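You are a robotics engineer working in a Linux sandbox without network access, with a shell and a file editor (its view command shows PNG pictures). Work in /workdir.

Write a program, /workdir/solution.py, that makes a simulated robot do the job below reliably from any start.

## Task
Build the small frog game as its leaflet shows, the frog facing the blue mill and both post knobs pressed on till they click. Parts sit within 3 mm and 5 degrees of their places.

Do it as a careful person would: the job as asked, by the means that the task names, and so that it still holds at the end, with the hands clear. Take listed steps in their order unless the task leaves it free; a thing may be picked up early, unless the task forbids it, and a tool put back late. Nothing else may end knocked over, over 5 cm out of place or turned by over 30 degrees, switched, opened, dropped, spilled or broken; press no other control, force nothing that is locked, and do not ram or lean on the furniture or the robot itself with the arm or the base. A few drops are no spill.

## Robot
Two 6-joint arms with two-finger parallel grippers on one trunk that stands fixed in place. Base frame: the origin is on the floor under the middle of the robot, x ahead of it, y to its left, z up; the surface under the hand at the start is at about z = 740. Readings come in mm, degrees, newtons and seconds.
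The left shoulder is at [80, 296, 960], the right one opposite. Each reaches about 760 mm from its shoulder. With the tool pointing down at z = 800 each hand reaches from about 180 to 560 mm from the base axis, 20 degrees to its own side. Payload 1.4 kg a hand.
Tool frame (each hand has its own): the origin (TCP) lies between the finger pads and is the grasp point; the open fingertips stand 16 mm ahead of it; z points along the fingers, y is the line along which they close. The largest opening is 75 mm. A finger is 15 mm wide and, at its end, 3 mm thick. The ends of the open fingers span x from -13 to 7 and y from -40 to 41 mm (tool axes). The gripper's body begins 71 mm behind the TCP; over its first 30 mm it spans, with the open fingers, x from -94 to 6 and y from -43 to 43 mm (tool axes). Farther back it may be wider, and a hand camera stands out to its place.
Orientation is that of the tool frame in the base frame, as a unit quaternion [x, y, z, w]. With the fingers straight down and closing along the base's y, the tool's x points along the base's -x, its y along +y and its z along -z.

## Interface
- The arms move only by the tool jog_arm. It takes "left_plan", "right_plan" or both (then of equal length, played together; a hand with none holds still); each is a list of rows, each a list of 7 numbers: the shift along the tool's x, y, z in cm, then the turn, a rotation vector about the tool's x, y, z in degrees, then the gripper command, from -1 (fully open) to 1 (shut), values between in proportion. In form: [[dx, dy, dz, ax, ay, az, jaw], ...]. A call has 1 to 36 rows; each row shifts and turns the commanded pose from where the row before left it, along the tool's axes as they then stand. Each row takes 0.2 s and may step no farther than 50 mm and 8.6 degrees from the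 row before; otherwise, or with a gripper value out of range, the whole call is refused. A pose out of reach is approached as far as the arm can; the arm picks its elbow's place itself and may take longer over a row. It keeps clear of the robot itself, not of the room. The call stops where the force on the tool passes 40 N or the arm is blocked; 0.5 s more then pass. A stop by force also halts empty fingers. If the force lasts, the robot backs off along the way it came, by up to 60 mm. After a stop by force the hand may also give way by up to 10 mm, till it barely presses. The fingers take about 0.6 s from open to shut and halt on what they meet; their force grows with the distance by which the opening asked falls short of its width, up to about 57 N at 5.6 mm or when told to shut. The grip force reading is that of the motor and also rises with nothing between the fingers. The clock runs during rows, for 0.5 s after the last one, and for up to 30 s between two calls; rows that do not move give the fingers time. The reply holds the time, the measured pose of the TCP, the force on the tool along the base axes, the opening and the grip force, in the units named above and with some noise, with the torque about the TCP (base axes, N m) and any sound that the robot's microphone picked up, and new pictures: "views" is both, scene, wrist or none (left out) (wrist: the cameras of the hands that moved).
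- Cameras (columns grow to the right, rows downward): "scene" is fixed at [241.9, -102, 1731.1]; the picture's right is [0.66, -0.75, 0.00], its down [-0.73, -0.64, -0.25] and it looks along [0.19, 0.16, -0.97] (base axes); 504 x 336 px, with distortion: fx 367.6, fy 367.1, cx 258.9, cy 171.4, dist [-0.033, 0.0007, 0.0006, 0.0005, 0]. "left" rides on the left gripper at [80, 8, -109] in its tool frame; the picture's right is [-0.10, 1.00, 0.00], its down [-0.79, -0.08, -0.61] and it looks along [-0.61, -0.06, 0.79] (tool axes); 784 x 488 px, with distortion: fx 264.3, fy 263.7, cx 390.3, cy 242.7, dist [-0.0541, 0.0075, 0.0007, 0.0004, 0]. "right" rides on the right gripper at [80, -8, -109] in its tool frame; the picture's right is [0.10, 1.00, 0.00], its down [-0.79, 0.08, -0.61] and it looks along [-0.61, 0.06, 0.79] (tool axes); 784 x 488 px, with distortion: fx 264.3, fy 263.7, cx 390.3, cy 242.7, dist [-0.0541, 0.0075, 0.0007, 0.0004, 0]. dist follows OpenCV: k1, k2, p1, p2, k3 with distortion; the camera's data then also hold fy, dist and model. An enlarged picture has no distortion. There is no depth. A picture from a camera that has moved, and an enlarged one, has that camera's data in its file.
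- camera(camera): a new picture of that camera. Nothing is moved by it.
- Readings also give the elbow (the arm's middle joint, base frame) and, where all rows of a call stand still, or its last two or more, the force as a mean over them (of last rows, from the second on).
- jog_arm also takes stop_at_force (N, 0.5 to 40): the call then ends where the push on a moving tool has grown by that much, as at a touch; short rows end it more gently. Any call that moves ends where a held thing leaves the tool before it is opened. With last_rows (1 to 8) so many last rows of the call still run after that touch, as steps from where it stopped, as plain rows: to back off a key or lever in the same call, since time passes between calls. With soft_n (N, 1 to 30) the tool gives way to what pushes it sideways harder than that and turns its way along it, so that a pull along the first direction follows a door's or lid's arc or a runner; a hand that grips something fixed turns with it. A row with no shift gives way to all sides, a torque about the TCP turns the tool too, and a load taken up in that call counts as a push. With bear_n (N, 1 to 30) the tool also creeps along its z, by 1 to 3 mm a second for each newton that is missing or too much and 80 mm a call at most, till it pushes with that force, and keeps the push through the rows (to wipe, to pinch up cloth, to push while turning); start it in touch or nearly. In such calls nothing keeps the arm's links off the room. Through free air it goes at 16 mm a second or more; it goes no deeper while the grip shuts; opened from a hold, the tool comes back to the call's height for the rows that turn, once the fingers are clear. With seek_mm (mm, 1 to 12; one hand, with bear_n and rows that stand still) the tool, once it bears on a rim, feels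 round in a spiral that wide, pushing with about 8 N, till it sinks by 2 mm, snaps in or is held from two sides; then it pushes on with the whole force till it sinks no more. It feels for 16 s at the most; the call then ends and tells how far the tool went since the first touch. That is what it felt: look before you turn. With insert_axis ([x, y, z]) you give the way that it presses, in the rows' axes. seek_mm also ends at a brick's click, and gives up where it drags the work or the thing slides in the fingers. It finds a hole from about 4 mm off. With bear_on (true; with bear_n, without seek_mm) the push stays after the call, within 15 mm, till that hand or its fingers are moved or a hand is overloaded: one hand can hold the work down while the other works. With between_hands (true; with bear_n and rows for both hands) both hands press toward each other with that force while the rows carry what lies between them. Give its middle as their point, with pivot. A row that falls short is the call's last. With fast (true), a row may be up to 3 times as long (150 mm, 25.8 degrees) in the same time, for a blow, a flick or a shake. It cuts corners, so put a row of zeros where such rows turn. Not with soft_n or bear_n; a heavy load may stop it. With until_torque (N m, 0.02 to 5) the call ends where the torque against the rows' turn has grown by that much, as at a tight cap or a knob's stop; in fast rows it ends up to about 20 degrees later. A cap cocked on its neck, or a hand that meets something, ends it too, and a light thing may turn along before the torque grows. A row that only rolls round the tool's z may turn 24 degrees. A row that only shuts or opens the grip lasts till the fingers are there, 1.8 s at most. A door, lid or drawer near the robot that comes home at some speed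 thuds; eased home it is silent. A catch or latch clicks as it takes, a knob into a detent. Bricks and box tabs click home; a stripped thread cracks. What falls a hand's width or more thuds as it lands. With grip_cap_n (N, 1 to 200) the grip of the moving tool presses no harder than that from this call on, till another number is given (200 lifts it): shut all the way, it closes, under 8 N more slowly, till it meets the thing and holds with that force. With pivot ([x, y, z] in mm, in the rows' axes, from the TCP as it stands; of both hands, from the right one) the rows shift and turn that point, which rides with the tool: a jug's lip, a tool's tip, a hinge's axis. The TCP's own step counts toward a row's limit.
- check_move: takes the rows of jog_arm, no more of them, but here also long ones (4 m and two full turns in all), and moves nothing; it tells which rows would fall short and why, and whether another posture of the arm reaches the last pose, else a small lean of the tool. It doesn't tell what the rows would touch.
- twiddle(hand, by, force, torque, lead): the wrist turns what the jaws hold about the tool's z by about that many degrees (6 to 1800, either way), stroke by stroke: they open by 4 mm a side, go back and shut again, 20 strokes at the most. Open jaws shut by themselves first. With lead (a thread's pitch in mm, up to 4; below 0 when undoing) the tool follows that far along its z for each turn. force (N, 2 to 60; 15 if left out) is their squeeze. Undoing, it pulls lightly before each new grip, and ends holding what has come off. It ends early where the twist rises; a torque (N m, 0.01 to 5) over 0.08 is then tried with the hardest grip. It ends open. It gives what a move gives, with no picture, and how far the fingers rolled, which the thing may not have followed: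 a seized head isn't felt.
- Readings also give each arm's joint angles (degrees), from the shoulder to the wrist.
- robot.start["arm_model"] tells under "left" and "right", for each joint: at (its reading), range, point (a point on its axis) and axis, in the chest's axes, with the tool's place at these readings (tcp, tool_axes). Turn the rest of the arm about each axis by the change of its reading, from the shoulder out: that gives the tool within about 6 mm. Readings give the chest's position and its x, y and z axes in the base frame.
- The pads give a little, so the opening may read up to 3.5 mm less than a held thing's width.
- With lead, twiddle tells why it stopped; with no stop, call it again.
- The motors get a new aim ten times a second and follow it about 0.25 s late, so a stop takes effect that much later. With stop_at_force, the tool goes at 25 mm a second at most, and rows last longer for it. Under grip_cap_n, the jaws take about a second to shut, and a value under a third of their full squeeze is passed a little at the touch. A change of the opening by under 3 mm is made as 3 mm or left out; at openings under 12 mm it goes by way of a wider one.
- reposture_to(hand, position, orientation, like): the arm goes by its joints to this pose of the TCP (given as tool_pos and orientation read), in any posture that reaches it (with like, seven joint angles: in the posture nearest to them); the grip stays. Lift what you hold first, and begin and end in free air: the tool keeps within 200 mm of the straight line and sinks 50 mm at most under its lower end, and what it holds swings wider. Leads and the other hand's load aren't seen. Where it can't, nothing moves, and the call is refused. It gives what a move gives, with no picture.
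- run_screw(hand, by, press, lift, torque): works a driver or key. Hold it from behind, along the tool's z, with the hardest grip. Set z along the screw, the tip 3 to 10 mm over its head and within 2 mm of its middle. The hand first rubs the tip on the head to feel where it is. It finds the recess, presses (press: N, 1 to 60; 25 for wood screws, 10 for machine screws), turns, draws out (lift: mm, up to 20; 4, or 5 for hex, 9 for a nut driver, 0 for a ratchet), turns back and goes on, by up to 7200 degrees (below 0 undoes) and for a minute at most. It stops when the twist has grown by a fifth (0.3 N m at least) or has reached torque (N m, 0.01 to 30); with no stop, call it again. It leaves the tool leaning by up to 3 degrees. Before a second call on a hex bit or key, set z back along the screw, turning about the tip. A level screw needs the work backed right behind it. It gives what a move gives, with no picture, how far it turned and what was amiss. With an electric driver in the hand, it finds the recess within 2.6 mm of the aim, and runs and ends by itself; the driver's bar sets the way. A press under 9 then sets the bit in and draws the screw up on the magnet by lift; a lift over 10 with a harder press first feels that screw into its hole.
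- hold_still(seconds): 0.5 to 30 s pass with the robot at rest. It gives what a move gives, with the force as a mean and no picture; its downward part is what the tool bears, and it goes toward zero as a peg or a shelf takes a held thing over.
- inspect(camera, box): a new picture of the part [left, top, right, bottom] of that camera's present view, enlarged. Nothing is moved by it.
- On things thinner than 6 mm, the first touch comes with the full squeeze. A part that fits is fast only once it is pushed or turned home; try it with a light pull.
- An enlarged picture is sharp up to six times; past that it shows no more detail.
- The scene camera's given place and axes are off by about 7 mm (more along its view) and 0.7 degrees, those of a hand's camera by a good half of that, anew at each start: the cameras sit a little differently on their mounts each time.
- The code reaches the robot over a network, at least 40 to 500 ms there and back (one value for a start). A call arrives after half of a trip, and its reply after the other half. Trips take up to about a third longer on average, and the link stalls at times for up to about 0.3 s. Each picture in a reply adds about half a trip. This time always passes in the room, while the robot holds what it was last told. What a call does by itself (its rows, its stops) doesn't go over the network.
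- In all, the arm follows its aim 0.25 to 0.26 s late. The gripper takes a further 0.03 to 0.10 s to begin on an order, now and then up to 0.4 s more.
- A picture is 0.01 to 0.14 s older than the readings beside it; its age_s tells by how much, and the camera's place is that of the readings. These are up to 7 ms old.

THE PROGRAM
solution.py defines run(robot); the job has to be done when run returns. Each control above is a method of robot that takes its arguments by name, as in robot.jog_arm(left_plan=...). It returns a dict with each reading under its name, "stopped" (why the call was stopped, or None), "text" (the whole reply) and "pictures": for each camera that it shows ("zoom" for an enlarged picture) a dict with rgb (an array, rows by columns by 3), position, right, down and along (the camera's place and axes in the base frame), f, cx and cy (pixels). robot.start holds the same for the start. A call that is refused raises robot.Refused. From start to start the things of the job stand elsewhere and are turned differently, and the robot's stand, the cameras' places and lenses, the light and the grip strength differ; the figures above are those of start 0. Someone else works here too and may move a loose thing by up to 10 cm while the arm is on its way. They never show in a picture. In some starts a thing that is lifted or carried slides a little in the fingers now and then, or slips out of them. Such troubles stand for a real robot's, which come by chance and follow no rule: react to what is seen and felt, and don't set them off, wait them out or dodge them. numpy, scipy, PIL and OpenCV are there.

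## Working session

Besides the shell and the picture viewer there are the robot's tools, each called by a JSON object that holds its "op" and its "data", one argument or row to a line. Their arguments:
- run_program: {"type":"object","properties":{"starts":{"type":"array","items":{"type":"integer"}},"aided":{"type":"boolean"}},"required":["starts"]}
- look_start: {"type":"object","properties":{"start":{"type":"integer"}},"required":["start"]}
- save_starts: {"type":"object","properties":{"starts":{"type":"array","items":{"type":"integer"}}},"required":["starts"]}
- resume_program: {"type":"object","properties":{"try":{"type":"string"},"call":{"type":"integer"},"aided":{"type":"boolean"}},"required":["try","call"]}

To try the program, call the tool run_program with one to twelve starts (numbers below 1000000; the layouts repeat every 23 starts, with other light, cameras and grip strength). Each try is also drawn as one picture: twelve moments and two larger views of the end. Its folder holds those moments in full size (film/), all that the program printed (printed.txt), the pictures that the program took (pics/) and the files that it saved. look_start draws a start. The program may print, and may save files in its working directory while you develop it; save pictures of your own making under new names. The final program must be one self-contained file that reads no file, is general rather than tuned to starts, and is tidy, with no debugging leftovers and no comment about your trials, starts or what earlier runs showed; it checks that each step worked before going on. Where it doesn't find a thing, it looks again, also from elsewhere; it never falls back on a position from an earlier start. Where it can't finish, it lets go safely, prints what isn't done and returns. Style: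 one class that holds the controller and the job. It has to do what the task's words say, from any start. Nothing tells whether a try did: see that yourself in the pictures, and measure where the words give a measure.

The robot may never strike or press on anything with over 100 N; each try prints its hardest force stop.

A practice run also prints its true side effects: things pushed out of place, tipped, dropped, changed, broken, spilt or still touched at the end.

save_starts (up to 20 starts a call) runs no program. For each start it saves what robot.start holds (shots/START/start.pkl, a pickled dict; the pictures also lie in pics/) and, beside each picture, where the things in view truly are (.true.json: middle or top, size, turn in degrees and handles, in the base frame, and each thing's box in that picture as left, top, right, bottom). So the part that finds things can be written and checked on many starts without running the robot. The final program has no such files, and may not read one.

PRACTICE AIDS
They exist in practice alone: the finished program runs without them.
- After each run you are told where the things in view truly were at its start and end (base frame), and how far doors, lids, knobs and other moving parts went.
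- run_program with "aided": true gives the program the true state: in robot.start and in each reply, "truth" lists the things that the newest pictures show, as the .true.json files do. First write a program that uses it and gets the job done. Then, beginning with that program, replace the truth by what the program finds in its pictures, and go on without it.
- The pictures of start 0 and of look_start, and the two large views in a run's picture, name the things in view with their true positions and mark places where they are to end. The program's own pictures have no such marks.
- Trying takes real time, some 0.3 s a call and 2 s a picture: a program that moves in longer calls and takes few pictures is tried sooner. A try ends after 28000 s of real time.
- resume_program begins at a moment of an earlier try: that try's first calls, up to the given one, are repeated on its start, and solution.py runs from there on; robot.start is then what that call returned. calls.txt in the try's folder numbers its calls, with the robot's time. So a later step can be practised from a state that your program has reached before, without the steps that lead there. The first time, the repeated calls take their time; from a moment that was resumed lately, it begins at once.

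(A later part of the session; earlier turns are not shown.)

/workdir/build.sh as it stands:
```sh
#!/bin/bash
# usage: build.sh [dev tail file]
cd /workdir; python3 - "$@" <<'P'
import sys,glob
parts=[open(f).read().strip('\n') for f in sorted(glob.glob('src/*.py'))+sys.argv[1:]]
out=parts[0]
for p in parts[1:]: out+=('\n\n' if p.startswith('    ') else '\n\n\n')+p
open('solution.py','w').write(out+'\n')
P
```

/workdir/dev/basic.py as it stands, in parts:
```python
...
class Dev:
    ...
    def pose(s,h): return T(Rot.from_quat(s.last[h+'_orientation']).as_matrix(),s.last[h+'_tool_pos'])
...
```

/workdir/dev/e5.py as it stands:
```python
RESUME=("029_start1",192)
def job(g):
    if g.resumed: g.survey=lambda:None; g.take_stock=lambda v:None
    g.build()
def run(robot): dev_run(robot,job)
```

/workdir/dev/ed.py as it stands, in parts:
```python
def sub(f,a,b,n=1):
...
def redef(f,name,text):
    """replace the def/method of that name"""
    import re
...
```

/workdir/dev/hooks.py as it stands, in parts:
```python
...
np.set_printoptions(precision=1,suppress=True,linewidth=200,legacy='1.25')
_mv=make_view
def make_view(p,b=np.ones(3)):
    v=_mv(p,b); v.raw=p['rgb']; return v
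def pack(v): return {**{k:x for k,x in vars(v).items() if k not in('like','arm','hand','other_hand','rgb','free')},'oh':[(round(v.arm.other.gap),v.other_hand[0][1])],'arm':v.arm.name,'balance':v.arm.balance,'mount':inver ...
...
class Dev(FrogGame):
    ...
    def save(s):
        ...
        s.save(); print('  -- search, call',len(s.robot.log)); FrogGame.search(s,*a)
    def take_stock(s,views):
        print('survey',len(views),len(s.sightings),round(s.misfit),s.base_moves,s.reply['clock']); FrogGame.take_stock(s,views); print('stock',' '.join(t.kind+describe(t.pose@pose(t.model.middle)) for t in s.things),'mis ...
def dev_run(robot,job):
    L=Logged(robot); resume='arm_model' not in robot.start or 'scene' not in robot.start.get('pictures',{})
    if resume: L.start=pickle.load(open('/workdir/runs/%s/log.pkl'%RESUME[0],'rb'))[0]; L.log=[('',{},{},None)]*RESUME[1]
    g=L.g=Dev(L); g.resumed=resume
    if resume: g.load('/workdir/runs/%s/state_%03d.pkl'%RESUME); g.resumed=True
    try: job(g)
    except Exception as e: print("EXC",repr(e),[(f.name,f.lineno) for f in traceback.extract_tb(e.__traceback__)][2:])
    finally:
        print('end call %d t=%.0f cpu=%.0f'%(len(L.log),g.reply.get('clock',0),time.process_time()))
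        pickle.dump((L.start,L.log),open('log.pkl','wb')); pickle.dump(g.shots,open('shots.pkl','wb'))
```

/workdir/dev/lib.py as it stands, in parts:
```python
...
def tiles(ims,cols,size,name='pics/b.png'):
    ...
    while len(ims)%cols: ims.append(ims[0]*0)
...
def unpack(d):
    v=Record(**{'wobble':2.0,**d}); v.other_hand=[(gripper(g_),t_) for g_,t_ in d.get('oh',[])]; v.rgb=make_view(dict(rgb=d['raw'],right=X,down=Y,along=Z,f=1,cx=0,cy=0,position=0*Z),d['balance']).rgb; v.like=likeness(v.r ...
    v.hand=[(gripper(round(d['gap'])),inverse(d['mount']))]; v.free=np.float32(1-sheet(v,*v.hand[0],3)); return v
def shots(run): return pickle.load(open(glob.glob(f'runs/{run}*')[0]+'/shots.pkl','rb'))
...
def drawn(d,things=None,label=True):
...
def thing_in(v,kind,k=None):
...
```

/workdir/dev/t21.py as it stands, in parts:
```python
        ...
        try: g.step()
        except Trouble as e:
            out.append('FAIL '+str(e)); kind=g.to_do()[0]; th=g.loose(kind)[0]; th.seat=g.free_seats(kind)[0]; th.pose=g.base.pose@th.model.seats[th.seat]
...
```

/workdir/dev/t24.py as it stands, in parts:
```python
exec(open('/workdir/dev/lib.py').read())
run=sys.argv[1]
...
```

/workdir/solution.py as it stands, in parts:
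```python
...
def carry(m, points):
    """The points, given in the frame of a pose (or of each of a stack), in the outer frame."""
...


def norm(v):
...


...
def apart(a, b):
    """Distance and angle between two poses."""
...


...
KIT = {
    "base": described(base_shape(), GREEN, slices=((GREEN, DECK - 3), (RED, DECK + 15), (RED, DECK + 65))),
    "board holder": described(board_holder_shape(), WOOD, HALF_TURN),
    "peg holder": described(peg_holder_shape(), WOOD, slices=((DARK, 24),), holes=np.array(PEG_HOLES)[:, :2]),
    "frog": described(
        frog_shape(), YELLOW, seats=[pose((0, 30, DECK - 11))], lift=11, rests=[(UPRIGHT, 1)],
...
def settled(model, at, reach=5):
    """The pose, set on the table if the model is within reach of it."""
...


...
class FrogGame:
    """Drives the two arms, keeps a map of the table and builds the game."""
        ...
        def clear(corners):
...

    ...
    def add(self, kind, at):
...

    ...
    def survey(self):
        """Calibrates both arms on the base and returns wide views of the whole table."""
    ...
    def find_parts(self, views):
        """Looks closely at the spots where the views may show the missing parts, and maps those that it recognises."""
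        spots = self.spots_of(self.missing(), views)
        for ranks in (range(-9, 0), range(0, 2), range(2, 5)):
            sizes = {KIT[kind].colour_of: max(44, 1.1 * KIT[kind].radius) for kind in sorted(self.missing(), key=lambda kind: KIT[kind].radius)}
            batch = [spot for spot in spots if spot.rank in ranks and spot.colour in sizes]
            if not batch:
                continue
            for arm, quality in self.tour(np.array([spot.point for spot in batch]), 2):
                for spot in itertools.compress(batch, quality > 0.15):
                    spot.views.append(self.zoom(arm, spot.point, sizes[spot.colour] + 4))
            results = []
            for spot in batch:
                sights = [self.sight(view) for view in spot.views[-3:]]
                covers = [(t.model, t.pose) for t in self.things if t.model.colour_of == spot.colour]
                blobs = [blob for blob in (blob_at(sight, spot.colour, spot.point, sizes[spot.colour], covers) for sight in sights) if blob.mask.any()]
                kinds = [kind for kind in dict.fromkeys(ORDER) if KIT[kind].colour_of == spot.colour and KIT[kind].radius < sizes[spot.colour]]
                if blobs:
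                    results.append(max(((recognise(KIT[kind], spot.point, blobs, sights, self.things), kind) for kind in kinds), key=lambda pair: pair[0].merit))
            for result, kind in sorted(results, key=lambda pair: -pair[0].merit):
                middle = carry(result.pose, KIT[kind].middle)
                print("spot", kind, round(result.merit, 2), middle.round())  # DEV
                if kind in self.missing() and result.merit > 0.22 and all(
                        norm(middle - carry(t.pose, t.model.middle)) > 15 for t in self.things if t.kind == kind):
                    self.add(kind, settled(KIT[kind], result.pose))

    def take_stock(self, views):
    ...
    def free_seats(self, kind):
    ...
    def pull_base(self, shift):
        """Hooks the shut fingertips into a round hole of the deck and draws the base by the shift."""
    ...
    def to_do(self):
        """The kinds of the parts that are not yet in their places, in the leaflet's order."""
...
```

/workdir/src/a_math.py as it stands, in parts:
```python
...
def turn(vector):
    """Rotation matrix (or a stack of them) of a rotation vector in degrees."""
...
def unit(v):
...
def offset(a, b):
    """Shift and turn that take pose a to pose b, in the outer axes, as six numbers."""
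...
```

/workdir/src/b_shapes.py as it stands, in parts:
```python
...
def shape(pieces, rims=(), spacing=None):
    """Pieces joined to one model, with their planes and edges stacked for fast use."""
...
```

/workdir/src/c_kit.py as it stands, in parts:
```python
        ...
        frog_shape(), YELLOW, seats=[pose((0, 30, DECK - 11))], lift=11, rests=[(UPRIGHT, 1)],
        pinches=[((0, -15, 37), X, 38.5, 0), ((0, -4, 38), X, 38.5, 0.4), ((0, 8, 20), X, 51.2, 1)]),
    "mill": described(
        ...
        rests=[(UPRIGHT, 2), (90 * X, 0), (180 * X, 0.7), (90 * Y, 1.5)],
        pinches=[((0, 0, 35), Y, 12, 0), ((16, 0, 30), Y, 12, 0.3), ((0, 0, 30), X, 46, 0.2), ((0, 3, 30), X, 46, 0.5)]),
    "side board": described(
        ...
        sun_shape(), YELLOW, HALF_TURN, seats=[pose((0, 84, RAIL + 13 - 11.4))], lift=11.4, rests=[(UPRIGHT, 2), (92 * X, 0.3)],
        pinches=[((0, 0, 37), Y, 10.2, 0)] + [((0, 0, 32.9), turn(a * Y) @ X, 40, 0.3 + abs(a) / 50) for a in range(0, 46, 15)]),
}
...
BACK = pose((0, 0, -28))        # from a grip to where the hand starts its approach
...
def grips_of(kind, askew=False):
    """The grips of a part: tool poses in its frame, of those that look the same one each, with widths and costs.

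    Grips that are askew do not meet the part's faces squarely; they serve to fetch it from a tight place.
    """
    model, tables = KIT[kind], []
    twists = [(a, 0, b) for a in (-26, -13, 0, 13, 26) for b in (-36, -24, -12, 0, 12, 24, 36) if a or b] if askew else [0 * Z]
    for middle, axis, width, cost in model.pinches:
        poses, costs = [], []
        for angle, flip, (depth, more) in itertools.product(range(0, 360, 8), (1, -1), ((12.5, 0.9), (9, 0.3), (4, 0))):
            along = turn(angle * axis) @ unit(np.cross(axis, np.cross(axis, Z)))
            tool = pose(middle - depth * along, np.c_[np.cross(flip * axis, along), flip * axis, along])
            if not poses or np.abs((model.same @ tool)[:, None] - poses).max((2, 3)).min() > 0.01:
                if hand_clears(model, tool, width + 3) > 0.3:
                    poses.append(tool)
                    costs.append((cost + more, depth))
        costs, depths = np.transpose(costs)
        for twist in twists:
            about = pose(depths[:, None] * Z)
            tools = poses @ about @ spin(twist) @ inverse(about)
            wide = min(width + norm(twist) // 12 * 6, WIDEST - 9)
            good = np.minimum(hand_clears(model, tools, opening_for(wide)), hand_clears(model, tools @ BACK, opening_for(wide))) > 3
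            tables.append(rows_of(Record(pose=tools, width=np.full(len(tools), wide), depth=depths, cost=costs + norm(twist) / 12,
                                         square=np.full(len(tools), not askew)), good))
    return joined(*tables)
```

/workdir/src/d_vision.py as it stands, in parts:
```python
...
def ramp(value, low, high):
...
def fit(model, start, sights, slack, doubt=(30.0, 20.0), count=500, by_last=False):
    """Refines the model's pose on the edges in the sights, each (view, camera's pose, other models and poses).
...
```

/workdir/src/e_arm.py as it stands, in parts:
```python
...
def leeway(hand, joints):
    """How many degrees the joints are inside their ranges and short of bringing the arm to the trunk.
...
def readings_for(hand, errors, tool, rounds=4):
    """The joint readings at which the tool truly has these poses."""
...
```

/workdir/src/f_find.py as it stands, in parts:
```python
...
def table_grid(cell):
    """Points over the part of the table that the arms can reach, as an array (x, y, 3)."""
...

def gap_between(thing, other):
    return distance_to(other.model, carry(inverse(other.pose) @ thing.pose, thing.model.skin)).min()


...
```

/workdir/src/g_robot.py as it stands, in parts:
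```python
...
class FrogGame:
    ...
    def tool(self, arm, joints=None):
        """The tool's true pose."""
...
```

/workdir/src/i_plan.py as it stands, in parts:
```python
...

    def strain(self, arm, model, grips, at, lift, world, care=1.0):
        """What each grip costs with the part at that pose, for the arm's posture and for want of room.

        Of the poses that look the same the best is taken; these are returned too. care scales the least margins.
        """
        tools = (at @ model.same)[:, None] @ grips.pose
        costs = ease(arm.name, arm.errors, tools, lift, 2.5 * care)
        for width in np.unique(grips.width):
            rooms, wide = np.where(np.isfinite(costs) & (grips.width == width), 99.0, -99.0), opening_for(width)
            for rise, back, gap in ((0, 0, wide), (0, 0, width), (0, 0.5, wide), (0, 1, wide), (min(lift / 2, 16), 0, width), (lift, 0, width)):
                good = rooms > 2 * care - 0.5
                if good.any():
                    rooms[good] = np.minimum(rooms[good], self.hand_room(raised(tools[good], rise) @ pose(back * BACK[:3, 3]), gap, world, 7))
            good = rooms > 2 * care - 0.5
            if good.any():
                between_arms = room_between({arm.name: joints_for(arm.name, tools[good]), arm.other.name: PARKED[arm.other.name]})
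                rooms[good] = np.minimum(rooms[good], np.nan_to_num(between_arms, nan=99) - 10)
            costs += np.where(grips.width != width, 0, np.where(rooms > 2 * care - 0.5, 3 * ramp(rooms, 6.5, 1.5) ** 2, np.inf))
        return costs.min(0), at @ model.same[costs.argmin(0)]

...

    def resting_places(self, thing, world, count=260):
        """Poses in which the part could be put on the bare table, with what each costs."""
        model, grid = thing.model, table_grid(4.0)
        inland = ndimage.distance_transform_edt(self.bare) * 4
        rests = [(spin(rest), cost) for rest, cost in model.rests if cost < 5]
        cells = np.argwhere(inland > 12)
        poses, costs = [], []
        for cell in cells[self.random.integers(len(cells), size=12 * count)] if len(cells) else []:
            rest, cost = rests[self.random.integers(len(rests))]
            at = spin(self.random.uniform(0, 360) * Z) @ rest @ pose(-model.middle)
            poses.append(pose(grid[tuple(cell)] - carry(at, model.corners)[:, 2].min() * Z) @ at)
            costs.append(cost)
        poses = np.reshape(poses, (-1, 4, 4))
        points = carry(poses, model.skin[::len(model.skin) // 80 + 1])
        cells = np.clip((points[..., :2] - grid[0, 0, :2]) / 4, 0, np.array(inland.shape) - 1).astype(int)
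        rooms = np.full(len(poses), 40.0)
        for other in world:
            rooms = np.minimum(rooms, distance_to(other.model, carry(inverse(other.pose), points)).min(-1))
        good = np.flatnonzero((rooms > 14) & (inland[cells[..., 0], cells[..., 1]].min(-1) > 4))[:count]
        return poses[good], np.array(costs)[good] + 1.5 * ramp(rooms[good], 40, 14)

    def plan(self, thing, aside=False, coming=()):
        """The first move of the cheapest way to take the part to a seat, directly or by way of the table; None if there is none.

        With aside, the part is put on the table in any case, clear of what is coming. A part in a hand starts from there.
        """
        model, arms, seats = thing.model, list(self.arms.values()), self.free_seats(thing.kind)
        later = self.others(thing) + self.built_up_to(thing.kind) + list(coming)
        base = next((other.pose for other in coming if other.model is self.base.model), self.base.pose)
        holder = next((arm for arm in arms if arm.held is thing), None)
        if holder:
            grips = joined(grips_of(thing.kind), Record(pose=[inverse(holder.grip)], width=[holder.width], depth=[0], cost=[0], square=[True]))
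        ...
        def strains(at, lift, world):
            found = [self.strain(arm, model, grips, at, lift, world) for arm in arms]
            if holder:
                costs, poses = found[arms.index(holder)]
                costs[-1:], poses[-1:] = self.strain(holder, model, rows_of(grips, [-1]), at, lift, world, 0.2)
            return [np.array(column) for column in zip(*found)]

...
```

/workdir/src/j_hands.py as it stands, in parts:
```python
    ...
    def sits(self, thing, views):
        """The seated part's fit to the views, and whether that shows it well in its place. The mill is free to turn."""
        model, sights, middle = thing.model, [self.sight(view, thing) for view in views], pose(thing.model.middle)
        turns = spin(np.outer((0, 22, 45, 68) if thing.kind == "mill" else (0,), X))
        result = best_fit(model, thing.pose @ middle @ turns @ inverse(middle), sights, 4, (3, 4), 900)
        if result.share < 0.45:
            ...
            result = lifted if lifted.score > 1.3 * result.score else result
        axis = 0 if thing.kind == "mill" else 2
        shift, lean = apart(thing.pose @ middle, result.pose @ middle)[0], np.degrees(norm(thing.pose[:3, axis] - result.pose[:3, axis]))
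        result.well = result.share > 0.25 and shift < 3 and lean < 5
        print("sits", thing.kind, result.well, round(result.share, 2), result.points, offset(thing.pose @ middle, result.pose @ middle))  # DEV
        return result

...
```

View /workdir/pics/b.png

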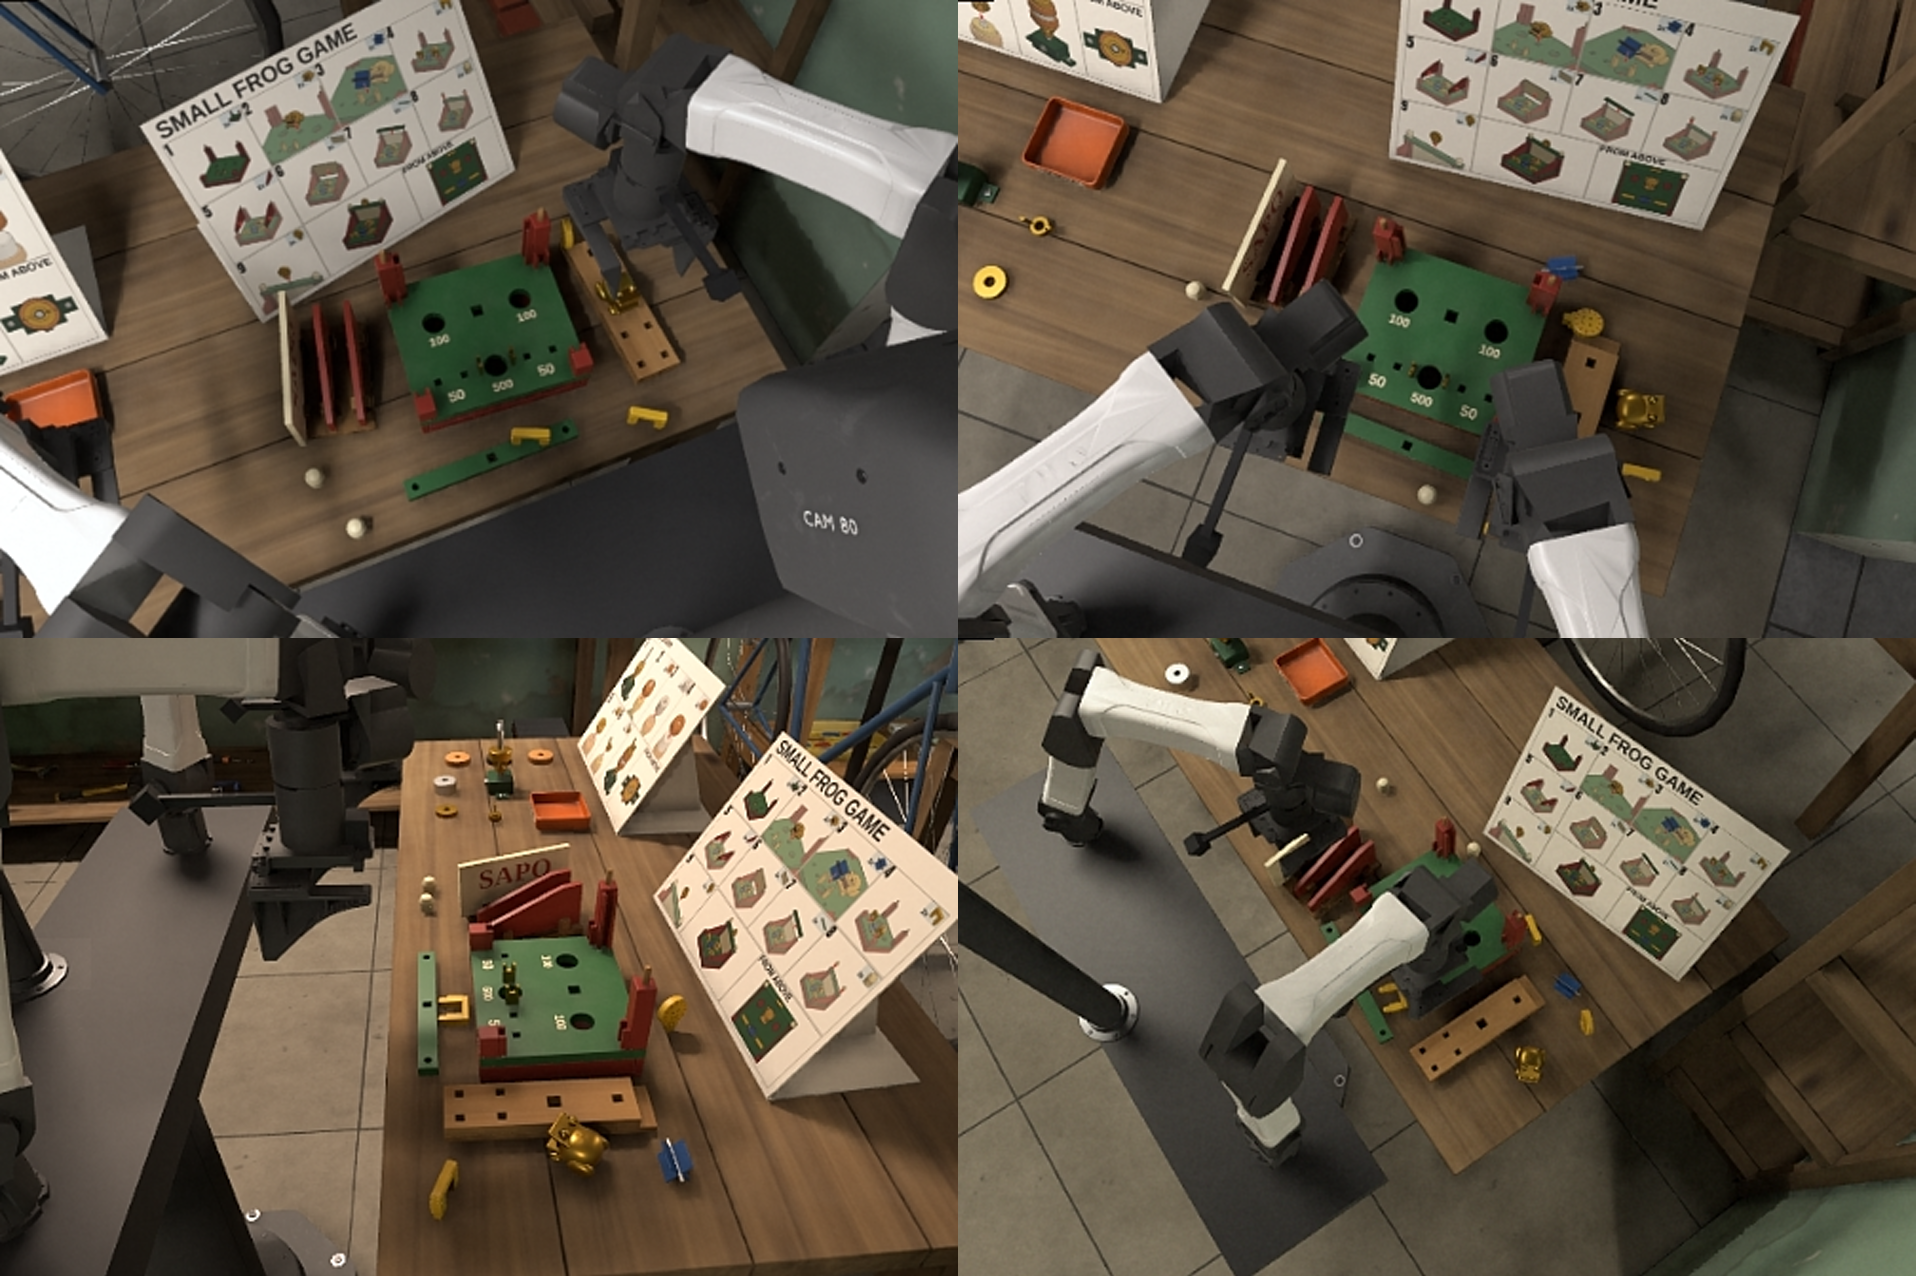

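```bash
cd /workdir && export OMP_NUM_THREADS=1 && cat > /tmp/ed4.py <<'P'
exec(open('/workdir/dev/ed.py').read())
sub('c','''((0, 0, 30), X, 46, 0.2), ((0, 3, 30), X, 46, 0.5)]),''','''((0, 0, 30), X, 46, 0.2), ((0, 3, 30), X, 46, 0.5),
                 ((17, 0, 19), X, 12, 0.8), ((0, 0, 35.7), Z, 8.5, 0.8)]),''')
sub('c','''((0, 8, 20), X, 51.2, 1)]),''','''((0, 8, 20), X, 51.2, 1), ((0, -5.2, 23), Y, 55.6, 2)]),''')
sub('c','''pinches=[((0, 0, 37), Y, 10.2, 0)] + [''','''pinches=[((0, 0, 37), Y, 10.2, 0), ((0, 0, 6), X, 10, 1.5)]
        + [''')
sub('c','''along = turn(angle * axis) @ unit(np.cross(axis, np.cross(axis, Z)))''','''along = turn(angle * axis) @ unit(np.cross(axis, np.cross(axis, Y if axis is Z else Z)))''')
redef('e','ease','''
def ease(hand, errors, tools, lift, least=0.8):
    """What it costs the arm to be at each tool pose, to back off from it and to lift from it; infinite where it cannot.

    Joints near their ends cost more, and so does a leaning tool.
    """
    margins = np.full(tools.shape[:-2], 99.0)
    for outer, inner in ((pose(lift * Z), np.eye(4)), (np.eye(4), np.eye(4)), (np.eye(4), BACK)):
        good = margins > least
        margins[good] = np.minimum(margins[good], leeway(hand, readings_for(hand, errors, outer @ tools[good] @ inner, 1)))
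    costs = 2.5 * ramp(margins, 13, 2.5) ** 2 + 7 * ramp(margins, 2.5, 0) + 1.2 * (1 + tools[..., 2, 2])
    return np.where(margins > least, costs, np.inf)
''')
sub('i','world, care=1.0):','world, least=0.8):')
sub('i','care scales the least margins.','least is the smallest margin allowed.')
sub('i','lift, 2.5 * care)','lift, least)')
sub('i','rooms > 2 * care - 0.5','rooms > least - 0.5',0)
sub('i','''            costs += np.where(grips.width != width, 0, np.where(rooms > least - 0.5, 3 * ramp(rooms, 6.5, 1.5) ** 2, np.inf))
''','''            tight = np.where(rooms > least - 0.5, 3 * ramp(rooms, 6.5, 1.5) ** 2 + 7 * ramp(rooms, 1.5, 0), np.inf)
            costs += np.where(grips.width == width, tight, 0)
''')
sub('i','at, lift, world, 0.2)','at, lift, world, -0.4)')
redef('i','resting_places',open('/workdir/src/i_plan.py').read().split('\n\n    def plan')[0].split('\n\n')[-1].replace('world, count=260)','world)').replace('model, grid = thing.model, table_grid(4.0)','model, grid, count = thing.model, table_grid(4.0), 260 * min(1 + self.setbacks, 3)'))
P
python3 /tmp/ed4.py; sed -i 's/        except Trouble as e:/        except Trouble as e:\n            if g.setbacks<2: g.setbacks+=1; out.append("Fail "+str(e)); continue\n            g.setbacks=0/' dev/t21.py; (python3 dev/t21.py 7 11 16 > /tmp/a.txt 2>&1 &  python3 dev/t21.py 18 22 > /tmp/b.txt 2>&1; wait); cat /tmp/a.txt /tmp/b.txt
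```

```text
7 27s 11 bridL w12 c6.4 t40/40 | railL w24 c7.6 t32/32
11 132s 16 millR w37 c11.4 t30/30 >(336,-244,0) | aside railL w24 c10.1 t0/0 >(324,172,0) | PULL 42 | Fail no plan sun | Fail no plan sun | FAIL no plan sun
16 51s 14 bridR w64 c31.6 t15/15 >(465,-324,89) | bridR w46 c9.3 t42/48 >(448,-384,0) | sideL w8 c5.5 t8/8 >(320,124,0)
18 74s 16 bridR w46 c16.6 t10/10 >(527,-216,89) | bridR w46 c9.9 t34/56 >(432,-232,0) | aside railR w24 c11.4 t0/0 >(536,-232,0) | PULL 90 | aside sunL w40 c16.7 t54/54 >(680,112,0) | railR w24 c6.2 t48/48 | sunL w40 c5.7 t54/54
22 97s 15 bridR w12 c7.0 t32/32 >(312,-404,0) | bridR w18 c24.1 t6/6 >(443,-373,89) | bridR w46 c9.1 t34/56 >(488,-404,0) | PULL 28
```

```bash
cd /workdir && export OMP_NUM_THREADS=1 && cat > /tmp/ed5.py <<'P'
exec(open('/workdir/dev/ed.py').read())
sub('h','''                    self.add(kind, settled(KIT[kind], result.pose))
''','''                    self.claim_seat(self.add(kind, settled(KIT[kind], result.pose)))

    def claim_seat(self, thing):
        """Counts a part that was found in one of its places as seated."""
        for k in self.free_seats(thing.kind):
            for at in self.base.pose @ thing.model.seats[k] @ thing.model.same:
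                if in_place(thing.kind, thing.pose, at, 5):
                    thing.pose, thing.seat = at, k
                    return
''')
sub('f','''def gap_between(''','''def in_place(kind, at, place, within_mm):
    """Whether a part at that pose is at the place. The mill may be turned about its axle."""
    model = KIT[kind]
    lean = np.degrees(norm(at[:3, 0] - place[:3, 0] if kind == "mill" else at[:3, 2] - place[:3, 2]))
    turned = at[:3, 0] @ place[:3, 0] < 0.9
    return norm(carry(at, model.middle) - carry(place, model.middle)) < within_mm and lean < 5 and not turned


def gap_between(''')
sub('j','''        axis = 0 if thing.kind == "mill" else 2
        shift, lean = apart(thing.pose @ middle, result.pose @ middle)[0], np.degrees(norm(thing.pose[:3, axis] - result.pose[:3, axis]))
        result.well = result.share > 0.25 and shift < 3 and lean < 5
''','''        result.well = result.share > 0.25 and in_place(thing.kind, result.pose, thing.pose, 3)
''')
redef('k','build','''
    def attempt(self, action, *arguments):
        """Does something that may fail; tells whether it worked."""
        try:
            action(*arguments)
            return True
        except (Trouble, self.robot.Refused) as trouble:
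            print("Setback:", trouble)
            self.setbacks += 1
            return False

    def finish(self):
        """Puts down what a hand still holds and takes the hands clear."""
        for arm in self.arms.values():
            for _ in range(3):
                if arm.held:
                    self.attempt(self.back_off)
                    self.attempt(self.put, arm.held, True)
        for arm in self.arms.values():
            if not self.attempt(self.park, arm):
                self.attempt(self.back_off)
                self.attempt(self.park, arm)

    def build(self):
        """Builds the game, step by step, and looks it over; after a setback it tries again, in other ways."""
        mapped = any(self.attempt(lambda: self.take_stock(self.survey())) for _ in range(3))
        self.setbacks, checked = 0, False
        for _ in range(80):
            left = len(self.to_do())
            if checked or not mapped or self.setbacks > 7:
                break
            if self.setbacks:
                self.attempt(self.back_off)
            if not left:
                checked = self.attempt(self.verify, [thing for thing in self.things if thing.seat is not None])
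            elif self.attempt(self.step) and len(self.to_do()) < left:
                self.setbacks = 0
        self.finish()
        print("Not done: " + ", ".join(self.to_do()) if self.to_do() else "The game is built.")
''')
open('/workdir/src/l_run.py','w').write('''def run(robot):
    FrogGame(robot).build()
''')
s=open('/workdir/dev/hooks.py').read()
s=s.replace("v.raw=p['rgb']","v.raw=cv2.imencode('.jpg',np.uint8(p['rgb'])[...,::-1],[cv2.IMWRITE_JPEG_QUALITY,90,cv2.IMWRITE_JPEG_SAMPLING_FACTOR,cv2.IMWRITE_JPEG_SAMPLING_FACTOR_444])[1]")
s=s.replace("    def take_stock(","""    def pull_base(s,*a):
        s.save(); print('== PULL call',len(s.robot.log),a); FrogGame.pull_base(s,*a)
    def attempt(s,*a):
        ok=FrogGame.attempt(s,*a)
        if not ok: print('   (call %d)'%len(s.robot.log))
        return ok
    def take_stock(""")
s=s.replace("        pickle.dump((L.start,L.log)","        print('wall %.0f'%(time.time()-T0),time.strftime('%H:%M',time.gmtime(T0)))\n        pickle.dump((L.start,L.log)").replace("_mv=make_view","""T0=time.time()
_print=print; _notes=open('notes.txt','w')
def print(*a):
    _print(*a,file=_notes,flush=True)
    if str(a[0]).startswith(('Setback','Not done','The game','EXC','end call','wall')): _print(*a)
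_mv=make_view""")
open('/workdir/dev/hooks.py','w').write(s)
s=open('/workdir/dev/lib.py').read()
s=s.replace("dict(rgb=d['raw'],","dict(rgb=d['raw'] if d['raw'].ndim==3 else cv2.imdecode(d['raw'],1)[...,::-1],")
open('/workdir/dev/lib.py','w').write(s)
P
python3 /tmp/ed5.py; ./build.sh dev/hooks.py dev/e5.py; python3 -m pyflakes solution.py 2>/dev/null | head; cd /tmp && python3 -c "
exec(open('/workdir/solution.py').read()); print('ok')"
```

```text
(no output)
```

{"op": "run_program", "data": {
  "starts": [5,2,9]
}}

```text
start 5: the program ran to its end; ended at 826 s after 324 calls; force stops 0; side effects: none; picture: runs/035_start5/film.png
truly, at the start (base frame, mm): small frog game base middle [467.0, -92.0, 818.0], turned -96.0 degrees; brass frog middle [451.0, -329.0, 764.0], turned -26.0 degrees; blue mill middle [542.0, -355.0, 753.0], turned 99.0 degrees; yellow bridge middle [294.0, -351.0, 760.0], turned 12.0 degrees; sloping side board middle [437.0, 98.0, 785.0], turned -1.0 degrees; yellow bridge middle [353.0, -337.0, 760.0], turned 123.0 degrees; sloping side board middle [437.0, 136.0, 785.0], turned -1.0 degrees; lettered back board middle [438.0, 174.0, 794.0], turned -1.0 degrees; top rail middle [298.0, -87.0, 746.0], turned -95.0 degrees; yellow sun middle [274.0, -268.0, 766.0], turned -114.0 degrees; post knob middle [569.0, 282.0, 753.0], turned -131.0 degrees; post knob middle [316.0, 94.0, 753.0], turned 101.0 degrees; brass follower middle [340.0, 500.0, 745.0], turned -90.0 degrees; piston wing nut middle [430.0, 470.0, 751.0], turned -90.0 degrees; peg holder middle [415.0, -260.0, 752.0], turned -90.0 degrees; piston spacer middle [340.0, 600.0, 752.0], turned -90.0 degrees
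truly, at the end (base frame, mm): small frog game base middle [467.0, -92.0, 818.0], turned -96.0 degrees; brass frog middle [492.0, -95.0, 797.0], turned -97.0 degrees; blue mill middle [418.0, -87.0, 807.0], turned -96.0 degrees; yellow bridge middle [425.0, -29.0, 794.0], turned 84.0 degrees; sloping side board middle [479.0, 7.0, 820.0], turned -6.0 degrees; yellow bridge middle [411.0, -144.0, 794.0], turned -96.0 degrees; sloping side board middle [455.0, -190.0, 820.0], turned -6.0 degrees; lettered back board middle [283.0, 182.0, 785.0], turned 78.0 degrees; top rail middle [298.0, -87.0, 746.0], turned -95.0 degrees; yellow sun middle [274.0, -268.0, 766.0], turned -114.0 degrees; post knob middle [569.0, 282.0, 753.0], turned -131.0 degrees; post knob middle [316.0, 94.0, 753.0], turned 101.0 degrees; peg holder middle [415.0, -260.0, 752.0], turned -90.0 degrees; brass follower middle [340.0, 500.0, 745.0], turned -90.0 degrees; piston wing nut middle [430.0, 470.0, 751.0], turned -90.0 degrees; piston spacer middle [340.0, 600.0, 752.0], turned -90.0 degrees
Setback: the base is not in sight
Setback: the base is not in sight
Setback: the base is not in sight
Setback: the base is not in sight
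Setback: the base is not in sight
Setback: the base is not in sight
Setback: the base is not in sight
Setback: the base is not in sight
Not done: back board, rail, knob, knob, sun
end call 324 t=825 cpu=304
wall 953 06:28

start 2: the program ran to its end; ended at 1485 s after 721 calls; force stops 0; side effects: none; picture: runs/035_start2/film.png
truly, at the start (base frame, mm): small frog game base middle [399.0, 40.0, 818.0], turned -90.0 degrees; brass frog middle [382.0, -233.0, 759.0], turned 20.0 degrees; blue mill middle [531.0, -267.0, 753.0], turned -105.0 degrees; yellow bridge middle [217.0, -116.0, 760.0], turned -101.0 degrees; sloping side board middle [415.0, 202.0, 785.0], turned -5.0 degrees; yellow bridge middle [461.0, -224.0, 760.0], turned 45.0 degrees; sloping side board middle [418.0, 240.0, 785.0], turned -5.0 degrees; lettered back board middle [421.0, 278.0, 794.0], turned -5.0 degrees; top rail middle [260.0, 16.0, 746.0], turned -91.0 degrees; yellow sun middle [453.0, -105.0, 757.0], turned -83.0 degrees; post knob middle [468.0, 330.0, 753.0], turned 112.0 degrees; post knob middle [232.0, 175.0, 753.0], turned -18.0 degrees; peg holder middle [365.0, -160.0, 752.0], turned -90.0 degrees; board holder middle [418.0, 240.0, 754.0], turned -5.0 degrees; frog game leaflet middle [710.0, -3.0, 873.0], turned -93.0 degrees
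truly, at the end (base frame, mm): small frog game base middle [399.0, 39.0, 818.0], turned -90.0 degrees; brass frog middle [424.0, 39.0, 797.0], turned -91.0 degrees; blue mill middle [349.0, 38.0, 807.0], turned -90.0 degrees; yellow bridge middle [349.0, 98.0, 794.0], turned -90.0 degrees; sloping side board middle [399.0, -60.0, 820.0], turned 0.0 degrees; yellow bridge middle [349.0, -19.0, 794.0], turned 90.0 degrees; sloping side board middle [399.0, 138.0, 820.0], turned 0.0 degrees; lettered back board middle [484.0, 38.0, 829.0], turned -90.0 degrees; top rail middle [484.0, 40.0, 881.0], turned 90.0 degrees; yellow sun middle [453.0, -105.0, 757.0], turned -83.0 degrees; post knob middle [484.0, 138.0, 901.0], turned 28.0 degrees; post knob middle [242.0, 182.0, 753.0], turned -82.0 degrees; board holder middle [418.0, 238.0, 754.0], turned -5.0 degrees; peg holder middle [365.0, -160.0, 752.0], turned -90.0 degrees; piston wing nut middle [380.0, 570.0, 751.0], turned -90.0 degrees; brass follower middle [290.0, 600.0, 745.0], turned -90.0 degrees
Setback: the base is not in sight
Setback: the base is not in sight
Setback: the base is not in sight
Setback: the base has been moved
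Setback: the base is not in sight
Setback: the base is not in sight
Setback: the base is not in sight
Setback: the base is not in sight
Setback: the base is not in sight
Setback: the base is not in sight
Setback: the base is not in sight
Not done: knob, sun
end call 721 t=1484 cpu=520
wall 1834 06:28

start 9: the program ran to its end; ended at 1012 s after 449 calls; force stops 0; side effects: fg knob1 is still touched; picture: runs/035_start9/film.png
truly, at the start (base frame, mm): small frog game base middle [405.0, 70.0, 818.0], turned -90.0 degrees; brass frog middle [547.0, 83.0, 764.0], turned 86.0 degrees; blue mill middle [577.0, -192.0, 753.0], turned 161.0 degrees; yellow bridge middle [285.0, 115.0, 760.0], turned -92.0 degrees; sloping side board middle [379.0, 240.0, 785.0], turned -24.0 degrees; yellow bridge middle [225.0, 185.0, 760.0], turned -59.0 degrees; sloping side board middle [395.0, 274.0, 785.0], turned -24.0 degrees; lettered back board middle [410.0, 309.0, 794.0], turned -24.0 degrees; top rail middle [265.0, 65.0, 746.0], turned -89.0 degrees; yellow sun middle [229.0, -48.0, 766.0], turned 60.0 degrees; post knob middle [247.0, 278.0, 753.0], turned 173.0 degrees; post knob middle [214.0, 84.0, 753.0], turned 168.0 degrees; board holder middle [395.0, 274.0, 754.0], turned -24.0 degrees; peg holder middle [365.0, -110.0, 752.0], turned -90.0 degrees; piston wing nut middle [380.0, 620.0, 751.0], turned -90.0 degrees
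truly, at the end (base frame, mm): small frog game base middle [405.0, 70.0, 818.0], turned -90.0 degrees; brass frog middle [430.0, 69.0, 797.0], turned -90.0 degrees; blue mill middle [356.0, 68.0, 807.0], turned -90.0 degrees; yellow bridge middle [356.0, 128.0, 794.0], turned -90.0 degrees; sloping side board middle [405.0, 169.0, 820.0], turned 0.0 degrees; yellow bridge middle [355.0, 11.0, 794.0], turned -91.0 degrees; sloping side board middle [405.0, -30.0, 820.0], turned 0.0 degrees; lettered back board middle [490.0, 68.0, 829.0], turned -90.0 degrees; top rail middle [490.0, 70.0, 881.0], turned -90.0 degrees; yellow sun middle [229.0, -48.0, 766.0], turned 60.0 degrees; post knob middle [489.0, 169.0, 901.0], turned -136.0 degrees; post knob middle [282.0, -347.0, 979.0], turned 126.0 degrees; board holder middle [394.0, 273.0, 754.0], turned -24.0 degrees; peg holder middle [365.0, -110.0, 752.0], turned -90.0 degrees; piston wing nut middle [380.0, 620.0, 751.0], turned -90.0 degrees; brass follower middle [290.0, 650.0, 745.0], turned -90.0 degrees
Setback: the base is not in sight
Setback: the base is not in sight
Setback: the right arm does not reach
Setback: there is nowhere to put the knob
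Setback: there is nowhere to put the knob
Setback: there is nowhere to put the knob
Setback: there is nowhere to put the knob
Setback: there is nowhere to put the knob
Setback: there is nowhere to put the knob
Setback: there is nowhere to put the knob
Setback: there is nowhere to put the knob
Not done: knob, sun
end call 449 t=1012 cpu=351
wall 1221 06:28
```

```bash
cd /workdir && ls -la runs/035_start2/shots.pkl && grep -E "^==|Setback|\(call|watch|base moved" runs/035_start5/notes.txt | cut -c1-170; tail -32 runs/035_start5/notes.txt | head -12;  grep -E "^==|Setback|\(call|watch|base moved" runs/035_start2/notes.txt | cut -c1-170
```

```text
-rw-r--r-- 1 agent agent 20664741 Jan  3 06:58 runs/035_start2/shots.pkl
== call 69 t=204 cpu=115 PICK frog right w38 d4 sq1 c0.0 tilt 2 from (428 -328 740 y-27 t2) to 0
base moved [ 5.4  5.2  2.1 -0.3 -0.3  0.9]
== call 95 t=272 cpu=129 PICK mill right w25 d4 sq1 c0.8 tilt 0 from (517 -361 740 y-83 t0) to 0
base moved [-5.7 -5.4 -0.2  0.  -0.1 -1.1]
== call 121 t=325 cpu=142 PICK bridge right w12 d4 sq1 c0.0 tilt 0 from (328 -340 740 y-58 t0) to 0
== call 145 t=376 cpu=153 PICK bridge right w12 d4 sq1 c0.4 tilt 0 from (268 -353 740 y11 t0) to 1
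== call 169 t=420 cpu=167 PICK side board left w8 d4 sq1 c0.3 tilt 24 from (420 95 749 y-1 t0) to 1
watch 0.5 [ 344.4 -230.9 1100.4]
== call 197 t=482 cpu=182 PICK side board right w8 d12 sq1 c2.4 tilt 40 from (420 133 749 y-2 t0) to 0
watch 0.54 [ 412.2   25.7 1110.3]
== call 227 t=548 cpu=199 PICK back board right w8 d4 sq1 c1.1 tilt 56 from (421 171 749 y178 t0) to 0
watch 0.46 [ 363.    52.8 1106.8]
Setback: the base is not in sight
   (call 252)
watch 0.44 [ 363.    52.8 1106.8]
Setback: the base is not in sight
   (call 260)
watch 0.44 [ 363.    52.8 1106.8]
Setback: the base is not in sight
   (call 268)
watch 0.43 [ 363.    52.8 1106.8]
Setback: the base is not in sight
   (call 276)
watch 0.44 [ 363.    52.8 1106.8]
Setback: the base is not in sight
   (call 284)
watch 0.45 [ 363.    52.8 1106.8]
Setback: the base is not in sight
   (call 292)
watch 0.43 [ 363.    52.8 1106.8]
Setback: the base is not in sight
   (call 300)
watch 0.44 [ 363.    52.8 1106.8]
Setback: the base is not in sight
   (call 308)
watch 0.43 [ 363.    52.8 1106.8]
Setback: the base is not in sight
   (call 276)
  -- put, call 277
  in hand 0.82 186 [ 0.4  0.   0.2 -0.   0.3 -0.1]
watch 0.44 [ 363.    52.8 1106.8]
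Setback: the base is not in sight
   (call 284)
  -- put, call 285
  in hand 0.83 186 [-0.1  0.   0.1 -0.  -0.1  0.1]
watch 0.45 [ 363.    52.8 1106.8]
Setback: the base is not in sight
== call 68 t=183 cpu=113 PICK frog right w38 d4 sq1 c5.4 tilt 19 from (367 -208 745 y21 t35) to (349 -253 740 y-173 t0)
== call 92 t=249 cpu=127 PICK frog right w38 d4 sq1 c0.1 tilt 8 from (354 -236 740 y9 t0) to 0
== call 121 t=296 cpu=138 PICK mill right w25 d4 sq1 c0.8 tilt 0 from (524 -257 740 y75 t0) to 0
== call 151 t=345 cpu=153 PICK bridge right w12 d4 sq1 c0.0 tilt 0 from (453 -215 740 y46 t0) to 0
== call 176 t=385 cpu=166 PICK bridge right w46 d9 sq1 c9.0 tilt 32 from (206 -110 740 y-100 t1) to (356 -236 740 y171 t0)
== call 199 t=433 cpu=181 PICK bridge right w12 d4 sq1 c0.1 tilt 16 from (485 -231 740 y173 t2) to 1
== call 228 t=480 cpu=193 PICK side board left w8 d4 sq1 c0.3 tilt 24 from (400 211 749 y-4 t0) to 0
watch 0.52 [ 397.7 -252.7 1129.9]
== call 259 t=540 cpu=212 PICK side board left w8 d9 sq1 c0.4 tilt 8 from (403 249 749 y-4 t0) to 1
watch 0.58 [ 301.5  -37.7 1075.1]
== call 290 t=598 cpu=229 PICK back board left w8 d4 sq1 c0.4 tilt 32 from (405 287 749 y176 t1) to 0
watch 0.58 [ 287.8  -37.9 1151.8]
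== call 325 t=664 cpu=248 PICK rail right w24 d12 sq1 c8.2 tilt 32 from (246 22 740 y-90 t0) to 0
Setback: the base is not in sight
   (call 341)
Setback: the base is not in sight
   (call 346)
== call 358 t=743 cpu=285 PICK rail right w24 d12 sq1 c4.3 tilt 32 from (420 -248 740 y176 t0) to 0
Setback: the base is not in sight
   (call 374)
== call 389 t=811 cpu=308 PICK rail left w24 d12 sq1 c2.7 tilt 16 from (273 220 740 y-97 t0) to 0
base moved [ 5.4 -1.1 -0.3 -0.1 -0.5 -0.2]
== call 417 t=866 cpu=322 PICK knob left w23 d9 sq1 c0.3 tilt 0 from (449 339 740 y55 t0) to 1
base moved [-3.9  2.6  0.9  0.   0.1  0.3]
base moved [-5.4 -0.5 -0.4  0.1  0.1  0. ]
== call 453 t=914 cpu=330 PICK knob left w23 d9 sq1 c2.9 tilt 32 from (216 179 740 y133 t1) to 0
base moved [11.6  0.3 -0.7 -0.2  0.3  0.1]
Setback: the base has been moved
   (call 456)
== call 456 t=924 cpu=332 PICK knob left w23 d9 sq1 c3.4 tilt 32 from (216 179 740 y133 t1) to 0
Setback: the base is not in sight
   (call 474)
== call 489 t=993 cpu=353 PICK knob left w23 d9 sq1 c2.6 tilt 40 from (244 167 740 y164 t1) to 0
base moved [ 0.4  3.1 -0.1 -0.6  0.3 -0.1]
base moved [-3.  -4.5 -0.6  0.5  0.1 -0.5]
Setback: the base is not in sight
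   (call 513)
== call 528 t=1068 cpu=373 PICK knob left w23 d9 sq1 c1.6 tilt 32 from (247 193 740 y150 t0) to 0
base moved [ 1.9  2.8  0.8 -0.7  0.3  0.5]
Setback: the base is not in sight
   (call 546)
== call 561 t=1143 cpu=400 PICK knob left w23 d9 sq1 c2.0 tilt 24 from (247 191 740 y131 t0) to 0
Setback: the base is not in sight
   (call 579)
== call 593 t=1219 cpu=430 PICK knob left w23 d9 sq1 c1.6 tilt 25 from (239 189 740 y113 t1) to 0
base moved [-1.3 -3.7 -0.4 -0.3  0.2  0.1]
Setback: the base is not in sight
   (call 611)
== call 625 t=1293 cpu=459 PICK knob left w23 d12 sq1 c1.6 tilt 32 from (247 177 740 y158 t1) to 0
base moved [ 1.4  3.9  0.9 -0.6  0.2 -0.1]
Setback: the base is not in sight
   (call 643)
== call 657 t=1371 cpu=488 PICK knob left w23 d9 sq1 c2.6 tilt 40 from (245 183 740 y165 t0) to 0
base moved [-4.2 -1.6 -1.3  0.6 -0.4 -0.5]
Setback: the base is not in sight
   (call 703)
base moved [ 4.  -0.8  0.  -0.2  0.3  0.7]
```

```bash
cd /workdir && export OMP_NUM_THREADS=1 && grep -E "^==|Setback|\(call" runs/035_start9/notes.txt | cut -c1-170 | sed -n 8,22p; cat > dev/t49.py <<'P'
exec(open('dev/lib.py').read())
ims=[]
for run,c in [a.split(':') for a in sys.argv[1:]]:
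    S=[d for d in shots(run) if d['call']<=int(c) and d['dist'] is not None]; d=S[-1]; v=unpack(d); v.things=d['things']; p,s=thing_in(v,'base')
    out=[fit(KIT['base'],p,[s],sl) for sl in (20,8,4)]
    print(run,d['call'],[(round(r.share,2),int(r.points),offset(p,r.pose).round(1).tolist()) for r in out])
    ims.append(drawn(d))
tiles(ims,2,(784,488))
P
python3 dev/t49.py 035_start5:252 035_start2:341 035_start2:474 035_start2:456 035_start2:546 035_start2:374
```

```text
== call 271 t=654 cpu=238 PICK back board left w8 d4 sq1 c0.5 tilt 32 from (412 311 750 y156 t0) to 0
== call 308 t=731 cpu=255 PICK rail left w24 d12 sq1 c3.9 tilt 24 from (268 65 740 y91 t0) to 0
== call 334 t=784 cpu=268 PICK knob left w23 d9 sq1 c0.5 tilt 16 from (249 278 740 y138 t0) to 1
== call 371 t=847 cpu=283 PICK knob right w23 d9 sq1 c4.4 tilt 16 from (218 84 740 y92 t0) to 0
Setback: the base is not in sight
   (call 430)
Setback: the base is not in sight
   (call 444)
Setback: the right arm does not reach
   (call 448)
Setback: there is nowhere to put the knob
   (call 448)
Setback: there is nowhere to put the knob
   (call 448)
Setback: there is nowhere to put the knob
035_start5 252 [(np.float64(0.49), 102, [-0.5, 0.7, -0.2, -0.0, -0.1, -0.4]), (np.float64(0.48), 103, [0.6, 1.7, 0.3, -0.5, 0.2, 0.4]), (np.float64(0.48), 105, [1.5, 2.3, 0.6, -1.1, 0.5, 1.1])]
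035_start2 341 [(np.float64(0.43), 108, [0.9, -0.4, -0.3, -0.2, -0.2, -0.1]), (np.float64(0.47), 105, [0.9, -0.4, -0.2, -0.1, -0.2, -0.2]), (np.float64(0.47), 104, [0.9, -0.4, -0.3, -0.1, -0.2, -0.2])]
035_start2 473 [(np.float64(0.28), 167, [-11.0, 0.5, -2.7, 0.4, -0.1, -0.4]), (np.float64(0.15), 170, [-7.4, -0.7, -5.4, -1.3, 4.1, 0.3]), (np.float64(0.14), 164, [-0.4, -1.4, 2.8, -2.9, 1.4, 0.8])]
035_start2 456 [(np.float64(0.66), 258, [11.5, 0.5, -0.5, -0.2, 0.3, 0.1]), (np.float64(0.13), 311, [-0.8, -0.9, -1.5, -0.1, 1.7, -1.0]), (np.float64(0.13), 310, [-0.5, -0.8, -1.3, -0.2, 1.3, -0.8])]
035_start2 545 [(np.float64(0.26), 159, [-10.1, -1.0, -2.8, 0.5, -0.4, -0.3]), (np.float64(0.24), 130, [-6.2, -1.2, -1.8, 1.5, 1.0, 0.9]), (np.float64(0.14), 167, [-1.2, -3.1, 2.0, -2.3, 1.1, 0.8])]
035_start2 374 [(np.float64(0.46), 107, [1.1, -0.9, -0.1, -0.3, -0.2, 0.1]), (np.float64(0.47), 105, [0.8, -0.5, -0.3, -0.0, -0.2, -0.2]), (np.float64(0.47), 103, [0.9, -0.5, -0.3, -0.0, -0.2, -0.2])]
```

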